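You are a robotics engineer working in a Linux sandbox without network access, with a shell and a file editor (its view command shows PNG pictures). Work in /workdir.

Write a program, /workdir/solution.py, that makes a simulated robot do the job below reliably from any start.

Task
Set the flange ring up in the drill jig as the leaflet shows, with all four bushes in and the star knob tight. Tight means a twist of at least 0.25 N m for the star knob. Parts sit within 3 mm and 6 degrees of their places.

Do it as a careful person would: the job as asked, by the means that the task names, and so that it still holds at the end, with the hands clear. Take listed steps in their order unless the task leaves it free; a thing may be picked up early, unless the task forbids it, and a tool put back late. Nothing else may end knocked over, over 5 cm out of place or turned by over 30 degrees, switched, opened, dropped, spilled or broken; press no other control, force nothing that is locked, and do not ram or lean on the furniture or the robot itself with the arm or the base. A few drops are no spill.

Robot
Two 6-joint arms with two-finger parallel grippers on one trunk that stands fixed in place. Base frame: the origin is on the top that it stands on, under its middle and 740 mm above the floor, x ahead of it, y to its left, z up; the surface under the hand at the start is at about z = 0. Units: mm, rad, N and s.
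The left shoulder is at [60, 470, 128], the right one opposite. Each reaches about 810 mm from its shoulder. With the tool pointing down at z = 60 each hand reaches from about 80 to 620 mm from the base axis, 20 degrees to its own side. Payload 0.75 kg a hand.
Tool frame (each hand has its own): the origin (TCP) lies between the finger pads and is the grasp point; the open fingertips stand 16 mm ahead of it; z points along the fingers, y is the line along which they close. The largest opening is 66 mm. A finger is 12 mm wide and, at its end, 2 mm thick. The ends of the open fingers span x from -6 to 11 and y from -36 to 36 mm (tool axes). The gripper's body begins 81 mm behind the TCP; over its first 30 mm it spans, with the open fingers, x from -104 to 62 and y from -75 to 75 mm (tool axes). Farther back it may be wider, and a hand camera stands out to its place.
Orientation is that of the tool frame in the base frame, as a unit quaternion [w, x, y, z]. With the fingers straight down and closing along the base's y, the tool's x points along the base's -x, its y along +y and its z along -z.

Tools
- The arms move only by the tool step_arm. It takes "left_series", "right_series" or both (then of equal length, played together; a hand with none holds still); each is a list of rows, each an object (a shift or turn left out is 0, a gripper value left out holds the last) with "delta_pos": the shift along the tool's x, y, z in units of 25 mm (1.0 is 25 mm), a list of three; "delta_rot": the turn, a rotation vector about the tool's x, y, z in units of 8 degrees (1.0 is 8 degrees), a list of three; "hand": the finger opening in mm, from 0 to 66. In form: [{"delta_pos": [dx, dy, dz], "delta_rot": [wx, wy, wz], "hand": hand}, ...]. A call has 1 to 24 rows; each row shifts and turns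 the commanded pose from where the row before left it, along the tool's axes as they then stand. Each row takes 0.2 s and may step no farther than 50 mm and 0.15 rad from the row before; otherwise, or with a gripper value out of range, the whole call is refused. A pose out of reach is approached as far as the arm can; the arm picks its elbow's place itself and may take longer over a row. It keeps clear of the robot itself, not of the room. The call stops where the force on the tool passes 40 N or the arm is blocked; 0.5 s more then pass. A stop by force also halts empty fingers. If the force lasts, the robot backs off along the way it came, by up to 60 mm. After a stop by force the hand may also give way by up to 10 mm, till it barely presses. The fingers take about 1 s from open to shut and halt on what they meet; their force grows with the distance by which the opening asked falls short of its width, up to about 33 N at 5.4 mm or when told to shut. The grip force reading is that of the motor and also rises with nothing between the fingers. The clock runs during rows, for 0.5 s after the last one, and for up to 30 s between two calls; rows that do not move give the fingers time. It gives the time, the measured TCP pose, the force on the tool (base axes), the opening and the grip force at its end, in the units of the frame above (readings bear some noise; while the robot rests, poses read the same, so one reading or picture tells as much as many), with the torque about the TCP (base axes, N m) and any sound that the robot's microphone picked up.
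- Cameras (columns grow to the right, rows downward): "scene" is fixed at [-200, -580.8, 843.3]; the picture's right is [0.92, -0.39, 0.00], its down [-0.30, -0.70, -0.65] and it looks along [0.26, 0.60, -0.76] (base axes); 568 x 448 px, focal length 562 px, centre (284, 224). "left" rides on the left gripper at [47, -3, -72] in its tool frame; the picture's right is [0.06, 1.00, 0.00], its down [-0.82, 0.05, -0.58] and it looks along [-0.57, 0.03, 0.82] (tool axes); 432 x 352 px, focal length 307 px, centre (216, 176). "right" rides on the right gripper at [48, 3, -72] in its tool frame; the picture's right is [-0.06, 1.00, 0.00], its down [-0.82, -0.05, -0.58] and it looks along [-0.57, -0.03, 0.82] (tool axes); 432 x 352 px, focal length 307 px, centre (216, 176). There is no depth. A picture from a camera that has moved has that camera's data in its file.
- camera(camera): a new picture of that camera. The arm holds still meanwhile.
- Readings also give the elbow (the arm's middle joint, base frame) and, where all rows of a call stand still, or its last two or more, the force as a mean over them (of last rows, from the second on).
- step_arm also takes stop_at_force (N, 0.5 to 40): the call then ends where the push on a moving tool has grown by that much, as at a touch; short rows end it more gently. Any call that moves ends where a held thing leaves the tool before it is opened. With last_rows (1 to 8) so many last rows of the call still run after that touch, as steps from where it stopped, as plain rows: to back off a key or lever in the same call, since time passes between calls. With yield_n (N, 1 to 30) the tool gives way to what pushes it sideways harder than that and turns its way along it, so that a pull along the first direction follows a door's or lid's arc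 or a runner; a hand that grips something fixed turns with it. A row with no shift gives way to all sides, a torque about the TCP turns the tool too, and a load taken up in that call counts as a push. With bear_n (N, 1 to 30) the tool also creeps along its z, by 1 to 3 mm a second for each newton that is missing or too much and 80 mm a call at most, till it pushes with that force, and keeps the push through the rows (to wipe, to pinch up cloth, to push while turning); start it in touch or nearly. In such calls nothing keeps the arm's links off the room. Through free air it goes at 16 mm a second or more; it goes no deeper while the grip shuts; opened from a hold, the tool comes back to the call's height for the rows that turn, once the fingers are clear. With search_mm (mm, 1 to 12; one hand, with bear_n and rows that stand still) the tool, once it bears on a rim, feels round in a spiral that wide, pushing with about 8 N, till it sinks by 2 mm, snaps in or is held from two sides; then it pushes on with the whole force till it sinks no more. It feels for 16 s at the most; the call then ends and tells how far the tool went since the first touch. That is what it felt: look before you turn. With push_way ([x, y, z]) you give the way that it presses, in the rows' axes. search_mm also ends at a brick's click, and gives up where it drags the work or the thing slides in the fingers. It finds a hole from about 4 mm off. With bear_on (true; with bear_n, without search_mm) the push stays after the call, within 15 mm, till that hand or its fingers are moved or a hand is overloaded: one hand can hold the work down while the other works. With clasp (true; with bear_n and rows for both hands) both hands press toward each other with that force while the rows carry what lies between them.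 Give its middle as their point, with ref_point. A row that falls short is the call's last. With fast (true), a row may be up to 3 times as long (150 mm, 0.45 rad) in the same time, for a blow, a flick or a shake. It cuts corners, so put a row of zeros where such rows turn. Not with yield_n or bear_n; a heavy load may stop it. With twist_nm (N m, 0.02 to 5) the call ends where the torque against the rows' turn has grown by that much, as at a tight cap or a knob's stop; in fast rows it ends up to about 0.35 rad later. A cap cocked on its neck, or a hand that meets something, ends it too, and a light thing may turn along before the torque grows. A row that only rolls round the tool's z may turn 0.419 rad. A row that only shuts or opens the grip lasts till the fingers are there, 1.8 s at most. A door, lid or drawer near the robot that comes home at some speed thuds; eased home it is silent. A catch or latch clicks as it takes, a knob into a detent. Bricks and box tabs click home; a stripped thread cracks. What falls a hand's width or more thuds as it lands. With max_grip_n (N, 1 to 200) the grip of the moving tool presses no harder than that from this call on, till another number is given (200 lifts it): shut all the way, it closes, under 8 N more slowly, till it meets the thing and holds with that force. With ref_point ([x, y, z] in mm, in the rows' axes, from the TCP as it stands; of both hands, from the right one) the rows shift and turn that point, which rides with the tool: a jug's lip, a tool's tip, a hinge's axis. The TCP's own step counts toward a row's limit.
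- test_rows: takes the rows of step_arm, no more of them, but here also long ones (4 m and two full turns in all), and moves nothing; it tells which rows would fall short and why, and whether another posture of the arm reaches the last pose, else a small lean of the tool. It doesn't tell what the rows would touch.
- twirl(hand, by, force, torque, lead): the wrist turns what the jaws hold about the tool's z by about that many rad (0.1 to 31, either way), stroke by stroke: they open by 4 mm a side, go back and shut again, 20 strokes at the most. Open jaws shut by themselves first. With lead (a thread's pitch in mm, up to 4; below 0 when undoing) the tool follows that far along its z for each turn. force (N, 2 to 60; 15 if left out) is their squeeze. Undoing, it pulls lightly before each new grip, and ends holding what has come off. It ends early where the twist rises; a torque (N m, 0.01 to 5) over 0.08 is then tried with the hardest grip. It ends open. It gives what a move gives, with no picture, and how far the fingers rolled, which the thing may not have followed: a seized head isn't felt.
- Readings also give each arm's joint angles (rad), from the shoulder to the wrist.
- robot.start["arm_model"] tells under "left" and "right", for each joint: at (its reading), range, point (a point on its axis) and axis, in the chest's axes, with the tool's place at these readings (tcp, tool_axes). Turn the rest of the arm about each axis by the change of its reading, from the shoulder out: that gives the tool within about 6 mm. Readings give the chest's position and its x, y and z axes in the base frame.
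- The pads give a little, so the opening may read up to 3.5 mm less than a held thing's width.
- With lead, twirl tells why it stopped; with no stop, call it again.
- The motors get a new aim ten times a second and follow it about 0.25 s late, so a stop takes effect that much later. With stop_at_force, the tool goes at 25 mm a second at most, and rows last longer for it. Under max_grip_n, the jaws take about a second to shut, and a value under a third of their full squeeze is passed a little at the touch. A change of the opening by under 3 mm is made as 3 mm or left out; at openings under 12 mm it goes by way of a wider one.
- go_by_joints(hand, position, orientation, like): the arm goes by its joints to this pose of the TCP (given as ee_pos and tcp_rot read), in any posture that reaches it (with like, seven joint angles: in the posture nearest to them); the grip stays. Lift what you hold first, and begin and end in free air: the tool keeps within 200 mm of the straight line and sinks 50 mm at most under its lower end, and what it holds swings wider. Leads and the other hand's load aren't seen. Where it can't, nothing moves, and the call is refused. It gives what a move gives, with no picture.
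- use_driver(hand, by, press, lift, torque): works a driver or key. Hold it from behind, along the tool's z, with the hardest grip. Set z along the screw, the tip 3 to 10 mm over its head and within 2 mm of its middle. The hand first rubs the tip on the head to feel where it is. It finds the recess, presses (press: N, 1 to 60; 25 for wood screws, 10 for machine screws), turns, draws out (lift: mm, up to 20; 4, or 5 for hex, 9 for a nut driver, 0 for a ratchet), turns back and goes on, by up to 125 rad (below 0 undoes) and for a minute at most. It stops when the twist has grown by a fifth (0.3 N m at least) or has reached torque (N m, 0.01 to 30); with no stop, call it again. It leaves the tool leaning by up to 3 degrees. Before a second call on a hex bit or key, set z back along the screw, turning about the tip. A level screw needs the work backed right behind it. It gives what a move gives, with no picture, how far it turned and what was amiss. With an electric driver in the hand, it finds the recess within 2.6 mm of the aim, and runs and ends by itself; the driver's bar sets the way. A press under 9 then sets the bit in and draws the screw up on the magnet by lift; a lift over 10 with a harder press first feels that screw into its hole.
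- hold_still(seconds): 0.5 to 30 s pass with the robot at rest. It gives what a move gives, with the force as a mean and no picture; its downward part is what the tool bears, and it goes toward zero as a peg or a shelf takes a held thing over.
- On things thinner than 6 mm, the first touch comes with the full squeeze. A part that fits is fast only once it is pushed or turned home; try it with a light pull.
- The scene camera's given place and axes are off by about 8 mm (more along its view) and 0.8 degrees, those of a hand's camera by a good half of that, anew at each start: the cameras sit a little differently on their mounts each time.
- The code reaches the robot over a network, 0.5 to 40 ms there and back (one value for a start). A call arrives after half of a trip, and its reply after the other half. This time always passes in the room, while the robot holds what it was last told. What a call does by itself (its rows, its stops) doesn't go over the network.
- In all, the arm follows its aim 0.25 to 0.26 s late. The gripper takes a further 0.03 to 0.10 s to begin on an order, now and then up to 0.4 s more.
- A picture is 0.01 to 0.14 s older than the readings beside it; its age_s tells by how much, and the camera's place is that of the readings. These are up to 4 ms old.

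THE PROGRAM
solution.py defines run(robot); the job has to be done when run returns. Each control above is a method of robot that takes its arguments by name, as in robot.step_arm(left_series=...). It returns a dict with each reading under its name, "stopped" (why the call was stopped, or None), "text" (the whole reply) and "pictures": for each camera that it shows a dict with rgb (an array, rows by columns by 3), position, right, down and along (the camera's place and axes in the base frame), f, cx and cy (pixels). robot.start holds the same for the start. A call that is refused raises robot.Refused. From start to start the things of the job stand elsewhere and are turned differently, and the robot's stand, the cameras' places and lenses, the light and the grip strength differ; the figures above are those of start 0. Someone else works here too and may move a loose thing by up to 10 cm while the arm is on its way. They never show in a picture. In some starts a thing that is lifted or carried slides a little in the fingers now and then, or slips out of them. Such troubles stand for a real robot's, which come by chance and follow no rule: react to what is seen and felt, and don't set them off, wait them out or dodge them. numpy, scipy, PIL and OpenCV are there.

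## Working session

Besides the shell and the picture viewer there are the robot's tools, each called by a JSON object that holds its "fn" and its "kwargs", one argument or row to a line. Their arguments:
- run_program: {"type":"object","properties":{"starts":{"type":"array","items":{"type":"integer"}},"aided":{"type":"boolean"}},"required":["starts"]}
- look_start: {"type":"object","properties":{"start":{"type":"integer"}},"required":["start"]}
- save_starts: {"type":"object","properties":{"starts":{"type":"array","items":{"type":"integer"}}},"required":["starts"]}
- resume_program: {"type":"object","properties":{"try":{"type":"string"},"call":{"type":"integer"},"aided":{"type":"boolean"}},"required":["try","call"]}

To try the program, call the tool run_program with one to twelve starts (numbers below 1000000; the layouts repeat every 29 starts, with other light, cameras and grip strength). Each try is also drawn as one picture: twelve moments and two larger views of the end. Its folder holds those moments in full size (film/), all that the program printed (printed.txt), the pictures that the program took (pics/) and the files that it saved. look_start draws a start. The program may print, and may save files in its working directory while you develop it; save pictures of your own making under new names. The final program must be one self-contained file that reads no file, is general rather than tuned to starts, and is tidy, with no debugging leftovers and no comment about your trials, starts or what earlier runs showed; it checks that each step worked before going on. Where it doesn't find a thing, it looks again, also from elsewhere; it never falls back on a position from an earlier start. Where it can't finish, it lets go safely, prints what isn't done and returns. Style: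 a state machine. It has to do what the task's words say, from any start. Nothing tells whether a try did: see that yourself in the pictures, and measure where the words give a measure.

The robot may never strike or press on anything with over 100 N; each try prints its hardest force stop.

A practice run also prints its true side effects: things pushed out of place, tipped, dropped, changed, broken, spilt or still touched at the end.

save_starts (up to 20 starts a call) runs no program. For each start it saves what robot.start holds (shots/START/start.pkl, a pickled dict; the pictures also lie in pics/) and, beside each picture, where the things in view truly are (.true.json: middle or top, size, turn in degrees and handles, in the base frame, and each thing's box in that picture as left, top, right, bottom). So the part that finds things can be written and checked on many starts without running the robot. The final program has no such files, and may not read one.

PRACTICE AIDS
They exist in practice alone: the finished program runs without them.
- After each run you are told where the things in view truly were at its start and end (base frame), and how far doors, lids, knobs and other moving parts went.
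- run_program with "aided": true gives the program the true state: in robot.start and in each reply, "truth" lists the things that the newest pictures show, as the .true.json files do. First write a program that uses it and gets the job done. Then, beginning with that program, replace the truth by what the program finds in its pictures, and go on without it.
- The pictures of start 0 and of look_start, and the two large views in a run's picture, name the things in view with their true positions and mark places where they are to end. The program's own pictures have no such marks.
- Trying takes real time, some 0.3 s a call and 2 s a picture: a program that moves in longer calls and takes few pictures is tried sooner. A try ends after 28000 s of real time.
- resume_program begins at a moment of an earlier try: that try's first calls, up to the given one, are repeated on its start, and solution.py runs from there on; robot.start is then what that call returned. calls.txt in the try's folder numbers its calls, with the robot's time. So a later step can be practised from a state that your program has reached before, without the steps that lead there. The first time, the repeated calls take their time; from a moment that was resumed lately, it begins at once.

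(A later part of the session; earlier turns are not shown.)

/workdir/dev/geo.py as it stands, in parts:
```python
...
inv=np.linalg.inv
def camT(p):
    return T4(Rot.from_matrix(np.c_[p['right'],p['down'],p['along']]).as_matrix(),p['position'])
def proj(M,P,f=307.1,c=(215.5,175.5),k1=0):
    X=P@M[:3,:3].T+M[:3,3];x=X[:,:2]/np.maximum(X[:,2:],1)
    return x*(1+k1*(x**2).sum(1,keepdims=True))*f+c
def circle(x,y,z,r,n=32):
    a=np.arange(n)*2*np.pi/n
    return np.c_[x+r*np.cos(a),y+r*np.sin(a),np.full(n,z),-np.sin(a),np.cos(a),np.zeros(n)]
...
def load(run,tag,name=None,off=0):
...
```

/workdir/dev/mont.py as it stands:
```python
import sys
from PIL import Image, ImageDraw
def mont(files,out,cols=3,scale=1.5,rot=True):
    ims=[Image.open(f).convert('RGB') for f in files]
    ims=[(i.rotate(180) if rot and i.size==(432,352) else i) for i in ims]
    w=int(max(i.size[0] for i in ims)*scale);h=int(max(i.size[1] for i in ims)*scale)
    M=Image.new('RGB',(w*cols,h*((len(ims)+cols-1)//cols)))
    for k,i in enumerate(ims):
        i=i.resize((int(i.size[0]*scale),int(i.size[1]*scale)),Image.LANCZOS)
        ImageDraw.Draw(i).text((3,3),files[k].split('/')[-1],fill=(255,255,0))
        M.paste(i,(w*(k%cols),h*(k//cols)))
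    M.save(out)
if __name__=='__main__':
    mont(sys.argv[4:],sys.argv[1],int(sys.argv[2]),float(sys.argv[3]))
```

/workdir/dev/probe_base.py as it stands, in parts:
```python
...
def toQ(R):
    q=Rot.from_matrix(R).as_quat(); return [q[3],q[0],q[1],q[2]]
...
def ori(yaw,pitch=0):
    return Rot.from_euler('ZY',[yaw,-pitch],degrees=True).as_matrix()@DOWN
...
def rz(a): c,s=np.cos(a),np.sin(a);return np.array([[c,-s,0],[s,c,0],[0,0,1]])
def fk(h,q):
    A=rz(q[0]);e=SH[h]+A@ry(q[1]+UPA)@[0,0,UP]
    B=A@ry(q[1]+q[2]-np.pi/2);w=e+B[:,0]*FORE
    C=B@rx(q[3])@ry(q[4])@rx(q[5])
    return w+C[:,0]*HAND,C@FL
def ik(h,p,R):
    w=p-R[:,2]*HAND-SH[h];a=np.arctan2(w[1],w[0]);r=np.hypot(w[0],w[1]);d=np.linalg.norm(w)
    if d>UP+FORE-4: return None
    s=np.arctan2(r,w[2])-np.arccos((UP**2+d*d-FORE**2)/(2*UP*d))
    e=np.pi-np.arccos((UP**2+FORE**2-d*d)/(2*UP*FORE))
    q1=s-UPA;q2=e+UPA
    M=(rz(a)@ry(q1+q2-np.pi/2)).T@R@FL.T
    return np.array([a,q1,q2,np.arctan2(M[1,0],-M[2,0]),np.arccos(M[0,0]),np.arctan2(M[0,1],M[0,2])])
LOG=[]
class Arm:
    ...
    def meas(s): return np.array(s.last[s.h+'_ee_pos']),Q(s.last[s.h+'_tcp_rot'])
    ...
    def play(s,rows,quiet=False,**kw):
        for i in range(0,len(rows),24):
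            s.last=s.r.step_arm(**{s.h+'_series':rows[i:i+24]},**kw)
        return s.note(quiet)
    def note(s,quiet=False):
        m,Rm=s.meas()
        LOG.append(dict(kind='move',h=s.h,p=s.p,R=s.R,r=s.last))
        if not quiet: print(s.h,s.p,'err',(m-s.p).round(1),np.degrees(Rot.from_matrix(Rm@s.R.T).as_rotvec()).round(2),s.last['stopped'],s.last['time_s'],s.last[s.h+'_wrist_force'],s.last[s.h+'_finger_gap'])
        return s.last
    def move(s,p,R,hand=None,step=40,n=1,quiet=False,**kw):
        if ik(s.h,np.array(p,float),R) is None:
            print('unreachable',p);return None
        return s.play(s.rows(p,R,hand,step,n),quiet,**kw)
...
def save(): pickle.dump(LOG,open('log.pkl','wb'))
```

View /workdir/tmp/a.png

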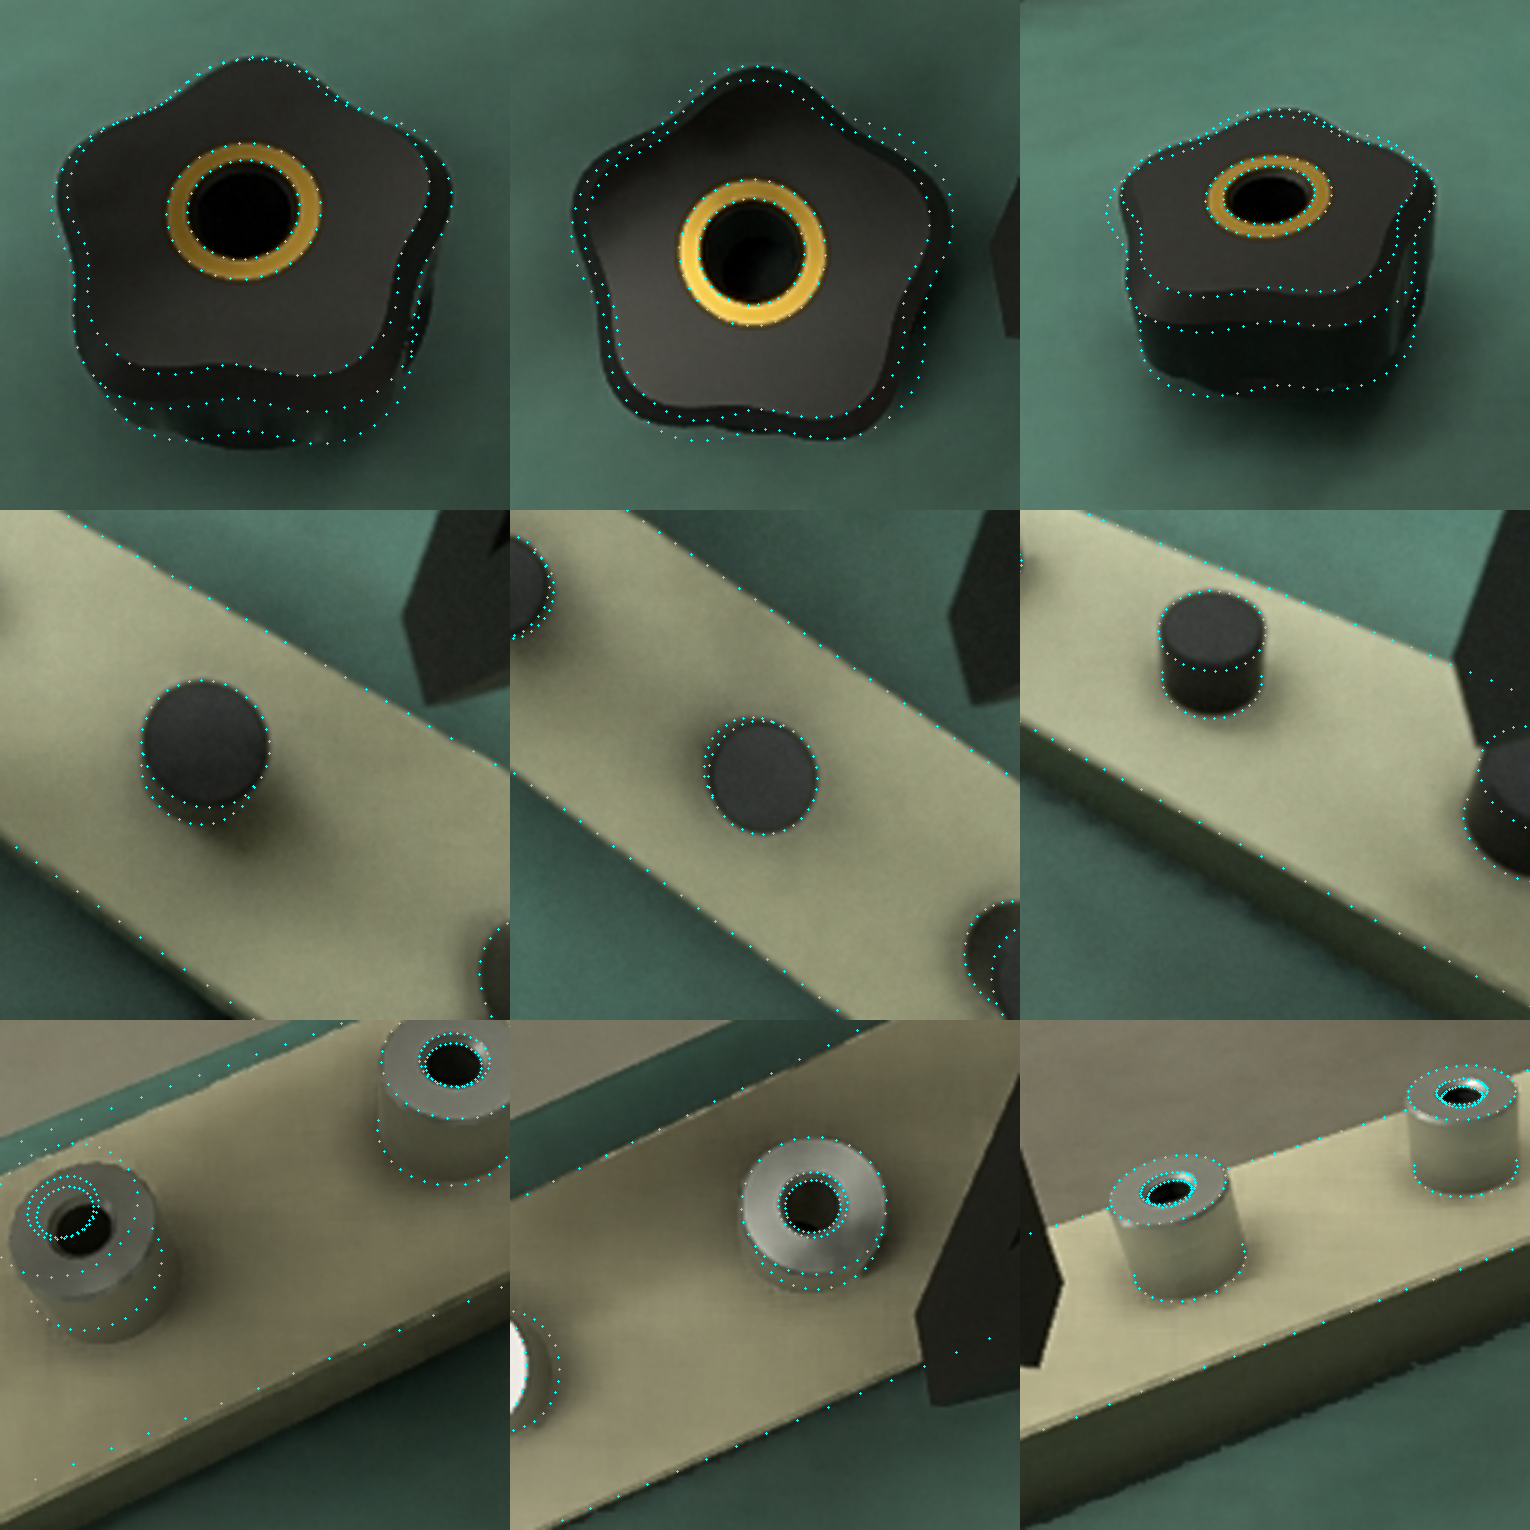

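```bash
cd /workdir; cat dev/probe_base.py > solution.py; cat >> solution.py <<'E'
def run(robot):
    A=Arm(robot,'left');R=Arm(robot,'right')
    R.move([300,-400,240],ori(0),quiet=True)
    p0=np.array([170,40,150.]);R0=ori(-80)
    A.move(p0+[0,0,30],R0,quiet=True);A.last=robot.go_by_joints(hand='left',position=list(p0+[0,0,20]),orientation=toQ(R0));A.p=p0+[0,0,20]
    mid=np.array([0,20,6,0,0,0])*1e-3;half=np.array([3.5,18,5,5,4.5,6])*1e-3
    rng=np.random.default_rng(int(robot.start['left_ee_pos'][0]*10))
    def qm(): return ik('left',*A.meas())
    def go(qs,**tag):
        rows=[]
        for q in qs: rows+=A.rows(*fk('left',q))
        q0=qm();A.play(rows,quiet=True);LOG[-1].update(tag,q0=q0,qs=qs,q1=qm())
    for rep in range(3):
      for mode in 'ABCDE':
        A.move(p0+[0,0,20],R0,quiet=True);z=0
        for k,dz in enumerate([0,8,1,0,0,1,8]):
            z-=dz;p=p0+np.r_[rng.normal(0,.8,2),z];qt=ik('left',p,R0);q=qm();s=np.clip((qt-q)/.0007,-1,1);d=qt-q
            if mode=='A': qs=[qt-mid+s*half]
            if mode=='B': qs=[q+d*f-mid+s*half for f in(.4,.8,.95,1)]
            if mode=='C': qs=[qt-mid+s*half*np.array([a,1,a,a,a,a]) for a in(1,-2,1.7,-1.4,1.1,-.8,.5,0)]
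            if mode=='D': qs=[qt-mid+s*half*np.array([a,1,a,a,a,a]) for a in(1,-1.3,-1.3,1,1,-.7,-.7,0)]
            if mode=='E': qs=[q+d*f-mid+s*half for f in(.7,1,1,1)]+[qt-mid]
            go(qs,mode=mode,k=k,pt=p,qt=qt)
    for i in range(4):
        A.last=robot.hold_still(seconds=.5);A.note(True)
    save()
E
```

```text
(no output)
```

{"fn": "run_program", "kwargs": {
  "starts": [20,13,7,24],
  "aided": true
}}

```text
start 20: the program ran to its end; ended at 189 s after 127 calls; force stops 0; side effects: none; picture: runs/008_start20/film.png
truly, at the start (base frame, mm): jig base middle [145.0, 53.0, 47.0], turned 90.0 degrees; rest button middle [274.0, -215.0, 17.0], turned 82.0 degrees; rest button middle [280.0, -167.0, 17.0], turned 82.0 degrees; rest button middle [287.0, -120.0, 17.0], turned 82.0 degrees; centring boss middle [138.0, -119.0, 25.0], turned 100.0 degrees; flange ring middle [134.0, -286.0, 8.0], turned 80.0 degrees; bush plate middle [42.0, 281.0, 14.0], turned 101.0 degrees; drill bush middle [331.0, 165.0, 18.0], turned 92.0 degrees; drill bush middle [330.0, 213.0, 18.0], turned 92.0 degrees; drill bush middle [328.0, 261.0, 18.0], turned 92.0 degrees; drill bush middle [327.0, 309.0, 18.0], turned 92.0 degrees; thrust collar middle [156.0, 192.0, 6.0], turned 76.0 degrees; star knob middle [168.0, 302.0, 14.0], turned 54.0 degrees; bush stand middle [329.0, 237.0, 8.0], turned 92.0 degrees; button stand middle [280.0, -167.0, 8.0], turned 82.0 degrees
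truly, at the end (base frame, mm): jig base middle [145.0, 53.0, 47.0], turned 90.0 degrees; rest button middle [274.0, -215.0, 17.0], turned 82.0 degrees; rest button middle [280.0, -167.0, 17.0], turned 82.0 degrees; rest button middle [287.0, -120.0, 17.0], turned 82.0 degrees; centring boss middle [138.0, -119.0, 25.0], turned 100.0 degrees; flange ring middle [134.0, -286.0, 8.0], turned 80.0 degrees; bush plate middle [42.0, 281.0, 14.0], turned 101.0 degrees; drill bush middle [331.0, 165.0, 18.0], turned 92.0 degrees; drill bush middle [330.0, 213.0, 18.0], turned 92.0 degrees; drill bush middle [328.0, 261.0, 18.0], turned 92.0 degrees; drill bush middle [327.0, 309.0, 18.0], turned 92.0 degrees; thrust collar middle [156.0, 192.0, 6.0], turned 76.0 degrees; star knob middle [168.0, 302.0, 14.0], turned 54.0 degrees; button stand middle [280.0, -167.0, 8.0], turned 82.0 degrees; bush stand middle [329.0, 237.0, 8.0], turned 92.0 degrees; leaflet middle [-175.0, 139.0, 133.0], turned 91.0 degrees

start 13: the program ran to its end; ended at 183 s after 127 calls; force stops 0; side effects: none; picture: runs/008_start13/film.png
truly, at the start (base frame, mm): jig base middle [145.0, 3.0, 47.0], turned 90.0 degrees; rest button middle [206.0, -257.0, 17.0], turned 70.0 degrees; rest button middle [222.0, -212.0, 17.0], turned 70.0 degrees; rest button middle [238.0, -167.0, 17.0], turned 70.0 degrees; centring boss middle [43.0, -143.0, 25.0], turned 65.0 degrees; flange ring middle [35.0, -297.0, 8.0], turned 105.0 degrees; bush plate middle [21.0, 189.0, 14.0], turned 108.0 degrees; drill bush middle [225.0, 195.0, 18.0], turned 90.0 degrees; drill bush middle [225.0, 243.0, 18.0], turned 90.0 degrees; drill bush middle [226.0, 291.0, 18.0], turned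 90.0 degrees; drill bush middle [226.0, 339.0, 18.0], turned 90.0 degrees; thrust collar middle [293.0, 109.0, 6.0], turned 101.0 degrees; star knob middle [91.0, 339.0, 14.0], turned 55.0 degrees; bush stand middle [225.0, 267.0, 8.0], turned 90.0 degrees; button stand middle [222.0, -212.0, 8.0], turned 70.0 degrees
truly, at the end (base frame, mm): jig base middle [145.0, 3.0, 47.0], turned 90.0 degrees; rest button middle [206.0, -257.0, 17.0], turned 70.0 degrees; rest button middle [222.0, -212.0, 17.0], turned 70.0 degrees; rest button middle [238.0, -167.0, 17.0], turned 70.0 degrees; centring boss middle [43.0, -143.0, 25.0], turned 65.0 degrees; bush plate middle [21.0, 189.0, 14.0], turned 108.0 degrees; drill bush middle [225.0, 195.0, 18.0], turned 90.0 degrees; drill bush middle [225.0, 243.0, 18.0], turned 90.0 degrees; drill bush middle [226.0, 291.0, 18.0], turned 90.0 degrees; drill bush middle [226.0, 339.0, 18.0], turned 90.0 degrees; thrust collar middle [293.0, 109.0, 6.0], turned 101.0 degrees; star knob middle [91.0, 339.0, 14.0], turned 55.0 degrees; bush stand middle [225.0, 267.0, 8.0], turned 90.0 degrees; button stand middle [222.0, -212.0, 8.0], turned 70.0 degrees; leaflet middle [-185.0, 116.0, 133.0], turned 93.0 degrees

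start 7: the program ran to its end; ended at 185 s after 127 calls; force stops 0; side effects: none; picture: runs/008_start7/film.png
truly, at the start (base frame, mm): jig base middle [145.0, -47.0, 47.0], turned 90.0 degrees; rest button middle [217.0, -297.0, 17.0], turned 76.0 degrees; rest button middle [229.0, -250.0, 17.0], turned 76.0 degrees; rest button middle [240.0, -204.0, 17.0], turned 76.0 degrees; centring boss middle [-4.0, -102.0, 25.0], turned 92.0 degrees; flange ring middle [8.0, -305.0, 8.0], turned 98.0 degrees; bush plate middle [29.0, 172.0, 14.0], turned 117.0 degrees; drill bush middle [295.0, -1.0, 18.0], turned 99.0 degrees; drill bush middle [287.0, 46.0, 18.0], turned 99.0 degrees; drill bush middle [279.0, 94.0, 18.0], turned 99.0 degrees; drill bush middle [271.0, 141.0, 18.0], turned 99.0 degrees; thrust collar middle [202.0, 92.0, 6.0], turned 56.0 degrees; star knob middle [225.0, 275.0, 14.0], turned 126.0 degrees; bush stand middle [283.0, 70.0, 8.0], turned 99.0 degrees; button stand middle [229.0, -250.0, 8.0], turned 76.0 degrees
truly, at the end (base frame, mm): jig base middle [145.0, -47.0, 47.0], turned 90.0 degrees; rest button middle [217.0, -297.0, 17.0], turned 76.0 degrees; rest button middle [229.0, -250.0, 17.0], turned 76.0 degrees; rest button middle [240.0, -204.0, 17.0], turned 76.0 degrees; centring boss middle [-4.0, -102.0, 25.0], turned 92.0 degrees; flange ring middle [8.0, -305.0, 8.0], turned 98.0 degrees; bush plate middle [29.0, 172.0, 14.0], turned 117.0 degrees; drill bush middle [295.0, -1.0, 18.0], turned 99.0 degrees; drill bush middle [287.0, 46.0, 18.0], turned 99.0 degrees; drill bush middle [279.0, 94.0, 18.0], turned 99.0 degrees; drill bush middle [271.0, 141.0, 18.0], turned 99.0 degrees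; thrust collar middle [202.0, 92.0, 6.0], turned 56.0 degrees; star knob middle [225.0, 275.0, 14.0], turned 126.0 degrees; bush stand middle [283.0, 70.0, 8.0], turned 99.0 degrees; button stand middle [229.0, -250.0, 8.0], turned 76.0 degrees; leaflet middle [-181.0, -55.0, 133.0], turned 90.0 degrees

start 24: the program ran to its end; ended at 184 s after 127 calls; force stops 0; side effects: none; picture: runs/008_start24/film.png
truly, at the start (base frame, mm): jig base middle [145.0, 3.0, 47.0], turned 90.0 degrees; rest button middle [308.0, -213.0, 17.0], turned 106.0 degrees; rest button middle [295.0, -167.0, 17.0], turned 106.0 degrees; rest button middle [282.0, -121.0, 17.0], turned 106.0 degrees; centring boss middle [142.0, -172.0, 25.0], turned 81.0 degrees; flange ring middle [-2.0, -280.0, 8.0], turned 81.0 degrees; bush plate middle [40.0, 189.0, 14.0], turned 134.0 degrees; drill bush middle [257.0, 77.0, 18.0], turned 68.0 degrees; drill bush middle [275.0, 122.0, 18.0], turned 68.0 degrees; drill bush middle [293.0, 166.0, 18.0], turned 68.0 degrees; drill bush middle [311.0, 211.0, 18.0], turned 68.0 degrees; thrust collar middle [190.0, 149.0, 6.0], turned 74.0 degrees; star knob middle [69.0, 338.0, 14.0], turned 85.0 degrees; button stand middle [295.0, -167.0, 8.0], turned 106.0 degrees
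truly, at the end (base frame, mm): jig base middle [145.0, 3.0, 47.0], turned 90.0 degrees; rest button middle [308.0, -213.0, 17.0], turned 106.0 degrees; rest button middle [295.0, -167.0, 17.0], turned 106.0 degrees; rest button middle [282.0, -121.0, 17.0], turned 106.0 degrees; centring boss middle [142.0, -172.0, 25.0], turned 81.0 degrees; flange ring middle [-2.0, -280.0, 8.0], turned 81.0 degrees; bush plate middle [40.0, 189.0, 14.0], turned 134.0 degrees; drill bush middle [257.0, 77.0, 18.0], turned 68.0 degrees; drill bush middle [275.0, 122.0, 18.0], turned 68.0 degrees; drill bush middle [293.0, 166.0, 18.0], turned 68.0 degrees; drill bush middle [311.0, 211.0, 18.0], turned 68.0 degrees; thrust collar middle [190.0, 149.0, 6.0], turned 74.0 degrees; star knob middle [69.0, 338.0, 14.0], turned 85.0 degrees; bush stand middle [284.0, 144.0, 8.0], turned 68.0 degrees; button stand middle [295.0, -167.0, 8.0], turned 106.0 degrees; leaflet middle [-174.0, 83.0, 133.0], turned 92.0 degrees
```

```bash
cd /workdir/dev; cat > c1.py <<'E'
from probe_base import *
import glob
E=[]
for f in sorted(glob.glob('../runs/008_*/log.pkl')):
    L=pickle.load(open(f,'rb'));e=[e for e in L if 'mode' in e];E+=e
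    print([x['r']['left_ee_pos'] for x in L[-5:]], np.mean([x['q1']-x['qt'] for x in e],0)*1000)
for m in 'ABCDE':
    for ks in([0],[1,6],[2,3,4,5]):
        S=[e for e in E if e['mode']==m and e['k'] in ks]
        d=np.array([np.array(e['r']['left_ee_pos'])-e['pt'] for e in S]);dq=np.array([e['q1']-e['qt'] for e in S])*1000;s=np.sign([e['qt']-e['q0'] for e in S])
        print(m,ks,'mean',d.mean(0),'sd',d.std(0),'| q mean',dq.mean(0).round(1),'sd',dq.std(0).round(1),'over',(dq*s).mean(0).round(1))
E
python3 c1.py
```

```text
[[169.5, 40.0, 131.1], [169.5, 40.1, 131.0], [169.5, 40.2, 130.9], [169.4, 40.3, 130.9], [169.4, 40.4, 130.8]] [ 0.01  1.11  1.09  0.48 -0.26  0.38]
[[171.0, 41.5, 131.7], [170.9, 41.8, 131.9], [170.8, 41.6, 132.0], [170.8, 41.5, 132.2], [170.8, 41.4, 132.4]] [-0.67  0.93  1.3  -0.36  0.19 -0.15]
[[169.7, 38.3, 132.6], [169.8, 38.5, 132.6], [169.9, 38.5, 132.6], [169.9, 38.6, 132.7], [170.0, 38.7, 132.7]] [ 0.74  1.98 -1.8   0.46  1.58  0.67]
[[170.1, 36.6, 131.4], [170.1, 36.8, 131.2], [170.1, 36.9, 131.1], [170.1, 37.0, 131.1], [170.1, 37.0, 131.1]] [-0.97  3.46 -3.49  0.36 -0.24 -1.83]
A [0] mean [ 0.06 -0.5  -0.28] sd [0.7  0.49 0.67] | q mean [ 0.4  3.7 -4.6 -1.1  3.6 -0.5] sd [1.2 2.6 3.3 2.1 3.2 3.4] over [ 0.1 -2.9 -4.6  2.1 -3.6  1.4]
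A [1, 6] mean [ 0.21 -0.22  0.25] sd [0.79 0.76 0.78] | q mean [ 0.1 -0.1 -0.8  0.7 -0.4  1.5] sd [2.1 2.3 4.4 3.1 3.8 3.8] over [ 1.1 -0.8 -0.8  2.1  0.4  2.9]
A [2, 3, 4, 5] mean [-0.15  0.11 -0.63] sd [0.74 1.05 0.91] | q mean [-0.2  1.   0.7 -0.1 -0.1 -0.6] sd [1.5 2.6 4.6 2.9 3.2 3.6] over [ 0.4 -1.3 -2.4  1.5  0.7  1.6]
B [0] mean [ 0.46 -0.55  0.01] sd [0.78 0.38 0.63] | q mean [ 0.   3.4 -5.1  1.5  3.4 -0.1] sd [1.1 2.2 2.3 2.9 2.9 2. ] over [ 0.8 -3.4 -5.1  2.7 -3.4  1.3]
B [1, 6] mean [ 0.04 -0.54 -0.2 ] sd [0.9  0.86 0.95] | q mean [-0.5  2.4 -3.   0.7  1.3 -1.7] sd [2.  2.4 4.4 2.8 3.9 4.6] over [ 1.   1.8 -3.   1.5 -1.3  2.9]
B [2, 3, 4, 5] mean [-0.17 -0.01 -0.64] sd [0.81 0.92 0.91] | q mean [-0.3  1.3  0.2 -0.2 -0.   0. ] sd [1.7 2.3 3.8 3.3 3.  3.2] over [ 0.6 -0.8 -1.4  2.1  0.7  1.5]
C [0] mean [ 0.01 -0.42  0.73] sd [0.45 0.74 0.59] | q mean [-0.5  0.1 -2.6  0.6  1.1  0.5] sd [1.3 2.6 3.1 1.7 3.  2.3] over [-0.9 -0.1 -2.6 -0.4 -1.1 -0.8]
C [1, 6] mean [ 0.11 -0.51 -0.72] sd [0.53 0.83 0.86] | q mean [-0.5  3.1 -2.2  1.   0.3 -0.3] sd [1.5 2.4 3.3 1.8 2.6 2.3] over [-0.6  3.1 -2.2 -0.7 -0.3 -0.7]
C [2, 3, 4, 5] mean [-0.2  -0.06 -0.57] sd [0.63 0.77 1.46] | q mean [-0.7  2.  -1.1  0.4  1.5 -0.7] sd [1.4 3.1 3.3 1.4 2.6 2.1] over [-0.8  0.9 -1.9 -0.5 -1.1 -0.8]
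D [0] mean [ 0.15 -0.76  0.53] sd [1.   0.87 0.7 ] | q mean [-0.4  1.3 -3.8  0.7  0.9  0.2] sd [2.1 2.2 3.5 2.2 3.1 2.7] over [-0.5 -1.3 -3.8 -0.9 -0.9  0.3]
D [1, 6] mean [-0.13 -0.32 -1.12] sd [0.97 0.95 1.65] | q mean [-0.3  3.1 -0.9 -0.3 -0.1  0.5] sd [2.  2.5 5.  2.  3.2 3.3] over [-0.5  2.7 -0.9 -0.6  0.1 -0.4]
D [2, 3, 4, 5] mean [-0.12  0.08 -0.98] sd [0.77 0.88 1.62] | q mean [-0.3  1.6  0.9  0.2 -0.5 -0.2] sd [1.5 3.3 4.2 1.9 2.9 3.2] over [-0.7  1.3 -2.4 -0.9 -0.6 -1.8]
E [0] mean [ 0.48 -0.28 -1.6 ] sd [0.53 0.74 0.67] | q mean [ 0.6  3.   1.   0.7 -2.8 -1.3] sd [1.2 2.3 3.4 1.6 2.1 2.7] over [ 0.6 -3.   1.   1.1  2.8  1.7]
E [1, 6] mean [-0.03 -0.22 -0.42] sd [0.83 1.03 1.1 ] | q mean [-0.2  1.4 -0.7  0.1  0.   0.9] sd [1.7 2.9 3.9 1.9 2.  2.7] over [ 0.5  0.1 -0.7  0.5 -0.   0.8]
E [2, 3, 4, 5] mean [ 0.11  0.1  -1.3 ] sd [0.75 1.03 0.82] | q mean [ 0.3  2.6  0.6  0.  -0.2 -0.7] sd [1.5 2.5 3.9 2.1 3.  3.6] over [ 0.7 -1.2 -1.5  1.3  0.9  1.4]
```

```bash
cd /workdir/dev; cat > k1.py <<'E'
from geo import *
import json
out={}
def chroma(rgb):
    l=np.log(rgb.astype('f4')+8);return np.stack([l[...,0]-l[...,1],l[...,2]-l[...,1],l.mean(-1)],-1)
for s in range(29):
    d=pickle.load(open(f'../shots/{s}/start.pkl','rb'));p=d['pictures']['scene'];T=json.load(open(f'../shots/{s}/pics/000_scene.true.json'))['things']
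    c=chroma(cv2.GaussianBlur(p['rgb'],(0,0),.7));m=(c[...,0]<-.2)&(c[...,1]<.25)&(c[...,2]>3.6);tb=np.median(c[m],0)
    out.setdefault('table',[]).append(tb);out.setdefault('table sd',[]).append(np.median(abs(c[m]-tb),0)*1.48)
    M=inv(camT(p));pr=lambda P:proj(M,np.array(P,float),p['f'],(283.5,223.5))
    off=np.median([(np.array(t['box'][:2])+t['box'][2:])/2-.5-pr([t['centre']])[0] for t in T if t['name'] in('thrust collar','flange ring','star knob','bush stand','button stand')],0);out.setdefault('off',[]).append(np.r_[off,0])
    P={'jig base':[[x,y,15] for x in(-60,-40,20,40) for y in(-50,50)],'rest button':[[0,0,27]],'centring boss':circle(0,0,26,21,8)[:,:3],'flange ring':circle(0,0,16,40,12)[:,:3],'bush plate':circle(-16,0,12,28,8)[:,:3],'drill bush':circle(0,0,30,6,6)[:,:3],'thrust collar':circle(0,0,12,12,8)[:,:3],'star knob':circle(0,0,28,16,8)[:,:3],'bush stand':[[x,0,16] for x in(-48,0,48)],'button stand':[[x,y,16] for x in(-24,24) for y in(-10,10)]}
    for t in T:
        if t['name'] in P:
            uv=(pr(np.array(P[t['name']])@rz(np.radians(t['yaw'])).T+[*t['centre'][:2],0])+off).round().astype(int).clip(0,[567,447])
            out.setdefault(t['name'],[]).append(np.median(c[uv[:,1],uv[:,0]],0)-tb)
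for k,v in out.items(): print(k.ljust(14),*[np.percentile(np.array(v)[:,i],[0,15,50,85,100]) for i in range(3)])
E
python3 k1.py; cd ..; python3 dev/mont.py tmp/a.png 4 1 $(for s in 13 7 3; do ls runs/007_start$s/pics/*.png | sed -n '5p;13p;31p;45p'; done)
```

```text
table          [-0.44 -0.37 -0.35 -0.3  -0.27] [-0.14 -0.12 -0.08 -0.04 -0.02] [4.38 4.48 4.57 4.73 4.85]
table sd       [0.02 0.02 0.03 0.03 0.03] [0.01 0.01 0.01 0.01 0.01] [0.1  0.11 0.14 0.16 0.18]
off            [-6.31 -4.53 -1.28  4.38 15.97] [-10.3   -6.01  -0.58   5.34  11.39] [0. 0. 0. 0. 0.]
jig base       [0.27 0.28 0.29 0.29 0.34] [0.03 0.06 0.08 0.08 0.09] [-0.56 -0.13 -0.04  0.05  0.08]
rest button    [0.12 0.31 0.33 0.35 0.37] [-0.1  -0.03  0.03  0.06  0.09] [-1.07 -0.73 -0.55 -0.29  0.42]
centring boss  [0.3  0.31 0.32 0.33 0.35] [0.   0.02 0.04 0.04 0.11] [-0.24  0.13  0.27  0.38  0.48]
flange ring    [0.15 0.3  0.32 0.33 0.35] [-0.04 -0.01  0.    0.01  0.02] [-0.96 -0.17  0.05  0.18  0.27]
bush plate     [0.31 0.57 1.65 1.68 1.73] [-0.13 -0.11 -0.1  -0.04  0.03] [-1.44 -0.61 -0.53 -0.46 -0.35]
drill bush     [0.25 0.31 0.33 0.34 0.35] [-0.17 -0.03 -0.01  0.03  0.06] [-1.28  0.13  0.33  0.57  0.94]
thrust collar  [0.4  0.53 0.55 0.57 0.59] [-0.88 -0.86 -0.75 -0.68 -0.26] [-0.74 -0.11 -0.01  0.06  0.23]
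star knob      [0.27 0.3  0.33 0.34 0.35] [-0.04  0.    0.02  0.04  0.04] [-0.81 -0.73 -0.64 -0.45 -0.39]
bush stand     [0.32 0.33 0.36 0.37 0.38] [-0.1  -0.1  -0.08 -0.01  0.01] [-0.21  0.38  0.49  0.58  0.76]
button stand   [0.33 0.35 0.36 0.37 0.38] [-0.11 -0.1  -0.09 -0.08  0.04] [-0.45  0.07  0.49  0.55  0.59]
```

View /workdir/tmp/a.png

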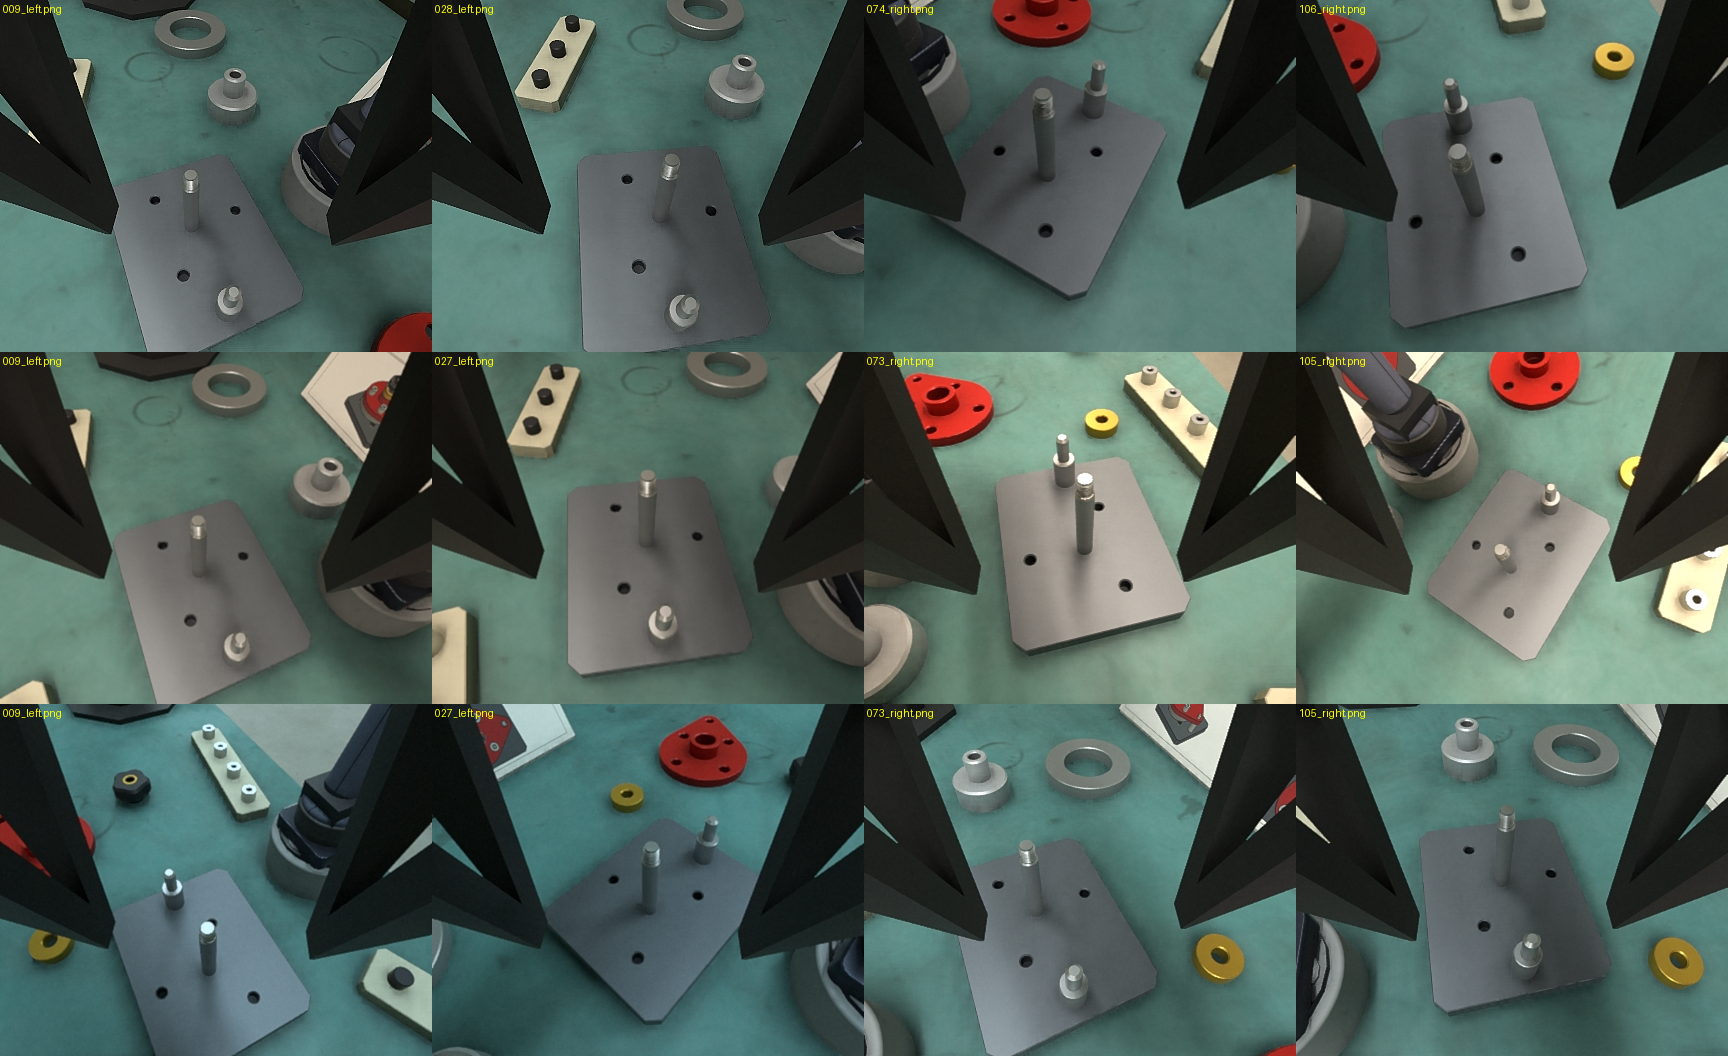

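```bash
mkdir -p /workdir/src; cd /workdir/src; cat > 1_geometry.py <<'E'
"""Set the flange ring up in the drill jig, in the order of the leaflet.

Three rest buttons, centring boss, flange ring, bush plate, four drill bushes,
thrust collar and star knob go on one after the other, then the knob is
tightened. Outline models of the parts are fitted to the pictures; one Kalman
filter turns these fits into the places of the parts and into the errors of the
arms' readings. The job itself is the state machine in class Job.

Units: mm, rad, N. Poses are 4 x 4 matrices.
"""
import itertools
from dataclasses import dataclass
from functools import cached_property

import cv2
import numpy as np
from scipy.ndimage import gaussian_filter1d
from scipy.spatial.transform import Rotation

DEG = np.pi / 180


# ---------------------------------------------------------------- poses

def rot_x(angle):
    c, s = np.cos(angle), np.sin(angle)
    return np.array([[1, 0, 0], [0, c, -s], [0, s, c]])


def rot_y(angle):
    c, s = np.cos(angle), np.sin(angle)
    return np.array([[c, 0, s], [0, 1, 0], [-s, 0, c]])


def rot_z(angle):
    c, s = np.cos(angle), np.sin(angle)
    return np.array([[c, -s, 0], [s, c, 0], [0, 0, 1]])


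def make_pose(position=(0, 0, 0), rotation=None):
    pose = np.eye(4)
    pose[:3, 3] = position
    if rotation is not None:
        pose[:3, :3] = rotation
    return pose


def level_pose(x=0.0, y=0.0, z=0.0, yaw=0.0):
    return make_pose((x, y, z), rot_z(yaw))


def raised(pose, height):
    return level_pose(z=height) @ pose


def inverse(pose):
    return make_pose(-pose[:3, :3].T @ pose[:3, 3], pose[:3, :3].T)


def from_twist(twist):
    """Pose for a shift and a rotation vector, six numbers in all."""
    return make_pose(twist[:3], cv2.Rodrigues(np.array(twist[3:], float))[0])


def to_twist(pose):
    return np.r_[pose[:3, 3], Rotation.from_matrix(pose[:3, :3]).as_rotvec()]


def adjoint(pose):
    """Matrix that carries a small twist out of the pose's own frame."""
    rotation = pose[:3, :3]
    lever = np.cross(pose[:3, 3], rotation.T).T
    return np.block([[rotation, lever], [np.zeros((3, 3)), rotation]])


def transform(pose, points):
    return np.asarray(points) @ pose[:3, :3].T + pose[:3, 3]


def wrap(angle):
    return (angle + np.pi) % (2 * np.pi) - np.pi


def yaw_of(pose):
    """Heading of a level part, or of a hand that points down."""
    return np.arctan2(-pose[0, 1], pose[1, 1])


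def tilt_of(pose):
    return np.arccos(np.clip(pose[2, 2], -1, 1))


def spread(across, up, tilt_deg, yaw_deg):
    """Standard deviations of a twist."""
    return np.array([across, across, up, tilt_deg * DEG, tilt_deg * DEG, yaw_deg * DEG])


# ---------------------------------------------------------------- part models

def ring_points(radius, z, count=8, x=0.0, y=0.0):
    angles = np.arange(count) * 2 * np.pi / count
    return np.c_[x + radius * np.cos(angles), y + radius * np.sin(angles), np.full(count, z)]


def edge_samples(start, end, spacing, sure=True):
    """Rows of point, step along the edge, and whether the edge always shows."""
    start, end = np.array(start, float), np.array(end, float)
    count = max(1, round(np.linalg.norm(end - start) / spacing))
    step = (end - start) / count
    points = start + (np.arange(count)[:, None] + 0.5) * step
    return np.c_[points, np.tile(np.r_[step, sure], (count, 1))]


class Shape:
    """How a part looks: its edges, the upright cylinders it is made of, its colours."""

    def __init__(self, radius, height, period=0.0):
        self.radius, self.height = radius, height
        self.period = period          # turn after which it looks the same; 0 if round
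        self.edges = np.zeros((0, 7))
        self.walls, self.solids, self.patches = [], [], []

    def add_rim(self, radius, z, x=0.0, y=0.0, sure=True):
        count = int(14 * np.sqrt(radius))
        points = ring_points(radius, z, count, x, y)
        steps = (np.roll(points, -1, 0) - np.roll(points, 1, 0)) / 2
        self.edges = np.r_[self.edges, np.c_[points, steps, np.full(count, sure)]]

    def add_outline(self, corners, z, sure=True):
        for start, end in zip(corners, np.roll(corners, -1, 0)):
            self.edges = np.r_[self.edges, edge_samples([*start, z], [*end, z], 3.5, sure)]

    def add_slab(self, left, right, half_width, corner, z):
        inner = half_width - corner
        half = [(right, inner), (right - corner, half_width), (left + corner, half_width), (left, inner)]
        self.add_outline(half + [(x, -y) for x, y in half[::-1]], z)

    def add_post(self, radius, low, high, x=0.0, bore=0.0, wall=True):
        self.solids.append((x, radius, bore, low, high))
        if wall:
            self.walls.append((x, radius, low + 1, high - 1))

    def add_patch(self, material, points):
        self.patches.append((material, np.array(points, float)))

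    def edges_from(self, eye):
        """All edges, with the cylinders' flanks as they show from this eye point."""
        edges = [self.edges]
        for x, radius, low, high in self.walls:
            distance = np.hypot(eye[0] - x, eye[1])
            if distance > 1.2 * radius:
                for side in (-1, 1):
                    angle = np.arctan2(eye[1], eye[0] - x) + side * np.arccos(radius / distance)
                    foot = x + radius * np.cos(angle), radius * np.sin(angle)
                    edges.append(edge_samples([*foot, low], [*foot, high], 2.5, sure=False))
        return np.vstack(edges)

    def hides(self, points, eye, margin):
        """Which points lie behind the part, if it were wider by the margin."""
        hidden = np.zeros(len(points), bool)
        ray = eye - points
        rise = np.where(abs(ray[:, 2]) < 1e-6, 1e-6, ray[:, 2])
        for x, radius, bore, low, high in self.solids:
            levels = np.array([[low + 0.3], [high - 0.3]])
            enter, leave = np.sort(np.clip((levels - points[:, 2]) / rise, 0, 1), axis=0)
            offset, run = points[:, :2] - (x, 0), ray[:, :2]
            nearest = np.clip(-(offset * run).sum(1) / ((run ** 2).sum(1) + 1e-9), enter, leave)
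            near, first, last = (np.linalg.norm(offset + t[:, None] * run, axis=1)
                                 for t in (nearest, enter, leave))
            hidden |= (leave > enter) & (near < radius + margin) & (np.maximum(first, last) > bore - margin)
        return hidden


JIG_TOP, STUD_TOP, PIN_X = 15.0, 93.0, 72.0
BUTTON_HOLES = [(42 * np.cos(a * DEG), 42 * np.sin(a * DEG)) for a in (90, 210, 330)]
BUSH_HOLES = [(40 * np.cos(a * DEG), 40 * np.sin(a * DEG)) for a in (45, 135, 225, 315)]
STAND_TOP, STAND_PITCH = 16.0, 48.0
PLATE_TOP = 12.0


def stand_slots(count):
    return (np.arange(count) - (count - 1) / 2) * STAND_PITCH


def jig_shape():
    shape = Shape(100, STUD_TOP, 2 * np.pi)
    shape.add_slab(-63.7, 89.7, 61.7, 7.9, JIG_TOP - 0.1)
    for x, y in BUTTON_HOLES:
        shape.add_rim(4.3, JIG_TOP - 0.3, x, y)
    shape.add_post(5.8, JIG_TOP, 80)
    shape.add_post(4.8, 80, STUD_TOP - 1, wall=False)
    shape.add_rim(4.0, STUD_TOP, sure=False)
    shape.add_post(8.7, JIG_TOP, 41, PIN_X)
    shape.add_rim(8.7, 41, PIN_X, sure=False)
    shape.add_post(4.8, 41, 62, PIN_X)
    shape.add_rim(3.1, 63.6, PIN_X, sure=False)
    shape.add_patch("iron", [(x, y, JIG_TOP) for x in (-54, -20, 48, 80) for y in (-52, -20, 20, 52)])
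    shape.add_patch("bench", [(x, y, 0) for x in (-50, 13, 76) for y in (-80, 80)]
                    + [(x, y, 0) for x in (-82, 108) for y in (-45, 0, 45)])
    return shape


def stand_shape(count):
    end = stand_slots(count)[-1] + 22
    shape = Shape(end, STAND_TOP, np.pi)
    shape.add_slab(-end, end, 22, 5.1, STAND_TOP - 0.2)
    between = stand_slots(count - 1)
    shape.add_patch("wood", [(x, y, STAND_TOP) for x in between for y in (-14, 0, 14)]
                    + [(x, y, STAND_TOP) for x in (8 - end, end - 8) for y in (-14, 14)])
    shape.add_patch("bench", [(x, y, 4) for x in stand_slots(count) for y in (-36, 36)])
    shape.add_patch("bench", [(x, y, 4) for x in (-end - 14, end + 14) for y in (-12, 0, 12)])
    return shape


def button_shape():
    shape = Shape(8, 12)
    shape.add_post(8, 0, 11.5)
    shape.add_rim(7.9, 11.55)
    shape.add_rim(7.8, 0.3, sure=False)
    shape.add_patch("black", ring_points(4.5, 12))
    return shape


def bush_shape():
    shape = Shape(9, 14)
    shape.add_post(9, 0, 13.4, bore=4.2)
    shape.add_rim(8.5, 14)
    shape.add_rim(8.8, 0.3, sure=False)
    shape.add_rim(4.0, 14, sure=False)
    shape.add_rim(3.2, 13.1)
    shape.add_patch("steel", ring_points(6.2, 14))
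    shape.add_patch("dark", ring_points(1, 13.5, 3))
    return shape


def boss_shape():
    shape = Shape(28.5, 50)
    shape.add_post(28.5, 0, 22.5)
    shape.add_post(26.7, 22.5, 26, wall=False)
    shape.add_post(11.9, 26, 48.5, bore=6.5)
    shape.add_rim(28.5, 22.3, sure=False)
    shape.add_rim(26.7, 26)
    shape.add_rim(10.5, 50)
    shape.add_rim(6.9, 50)
    shape.add_patch("steel", np.r_[ring_points(21, 26), ring_points(9, 50, 4)])
    shape.add_patch("bench", ring_points(46, 10, 12))
    return shape


def flange_shape():
    shape = Shape(51, 16)
    shape.add_post(51, 0, 15.7, bore=29.3)
    shape.add_rim(50.6, 16)
    shape.add_rim(29.7, 16)
    shape.add_patch("steel", ring_points(40, 16, 12))
    shape.add_patch("bench", ring_points(66, 6, 12))
    shape.add_patch("bench", ring_points(10, 8, 4))
    return shape


def plate_shape():
    shape = Shape(60, 28, 2 * np.pi)
    flank = np.arccos(40 / PIN_X)
    back, nose = np.linspace(flank, 2 * np.pi - flank, 66), np.linspace(-flank, flank, 10)
    shape.add_outline(np.r_[np.c_[np.cos(back), np.sin(back)] * 53.5,
                            np.c_[np.cos(nose), np.sin(nose)] * 13.5 + (PIN_X, 0)], PLATE_TOP)
    for share in (0, 0.25, 0.5, 0.75, 1):
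        shape.add_post(53.5 - 40 * share, 0, PLATE_TOP, PIN_X * share, wall=False)
    for x, y in BUSH_HOLES:
        shape.add_rim(7.25, PLATE_TOP, x, y)
    shape.add_rim(6.35, PLATE_TOP, PIN_X)
    shape.add_post(17.2, PLATE_TOP, 27, bore=12.5)
    shape.add_rim(17.3, 27.2, sure=False)
    shape.add_rim(12.5, 27.2)
    shape.add_patch("red", [*ring_points(46, PLATE_TOP, 4), *ring_points(27, PLATE_TOP, 4)])
    shape.add_patch("red", [(58, 10, PLATE_TOP), (58, -10, PLATE_TOP), (82, 0, PLATE_TOP)])
    shape.add_patch("bench", [*ring_points(68, 4, 12)[2:11], (70, 36, 4), (70, -36, 4), (100, 0, 4)])
    return shape


def collar_shape():
    shape = Shape(18, 12)
    shape.add_post(18, 0, 11.5, bore=7.4)
    shape.add_rim(17.5, 12)
    shape.add_rim(18, 0.5, sure=False)
    shape.add_rim(7.35, 12)
    shape.add_rim(6.3, 10.9, sure=False)
    shape.add_patch("brass", ring_points(12.5, 12))
    shape.add_patch("bench", ring_points(30, 5, 10))
    return shape


def knob_outline(mean=22.45, swing=1.8, count=80):
    angles = np.arange(count) * 2 * np.pi / count
    radii = mean + swing * np.cos(5 * angles) - 0.25 * np.cos(10 * angles)
    return radii[:, None] * np.c_[np.cos(angles), np.sin(angles)]


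def knob_shape():
    shape = Shape(24, 28, 2 * np.pi / 5)
    shape.add_post(23, 12, 24.7, wall=False)
    shape.add_post(13, 0, 12, wall=False)
    shape.add_post(19, 24.7, 28, wall=False)
    shape.add_outline(knob_outline(), 24.7)
    shape.add_outline(knob_outline(19.8, 1.57), 28, sure=False)
    shape.add_rim(8.6, 28)
    shape.add_rim(6.3, 28)
    shape.add_patch("black", ring_points(15, 28, 10))
    shape.add_patch("brass", ring_points(7.5, 28))
    shape.add_patch("bench", ring_points(40, 16, 10))
    return shape


def finger_corners(gap, side):
    """Outline of a finger as the hand camera sees it, from between the fingertips."""
    inner = gap / 2
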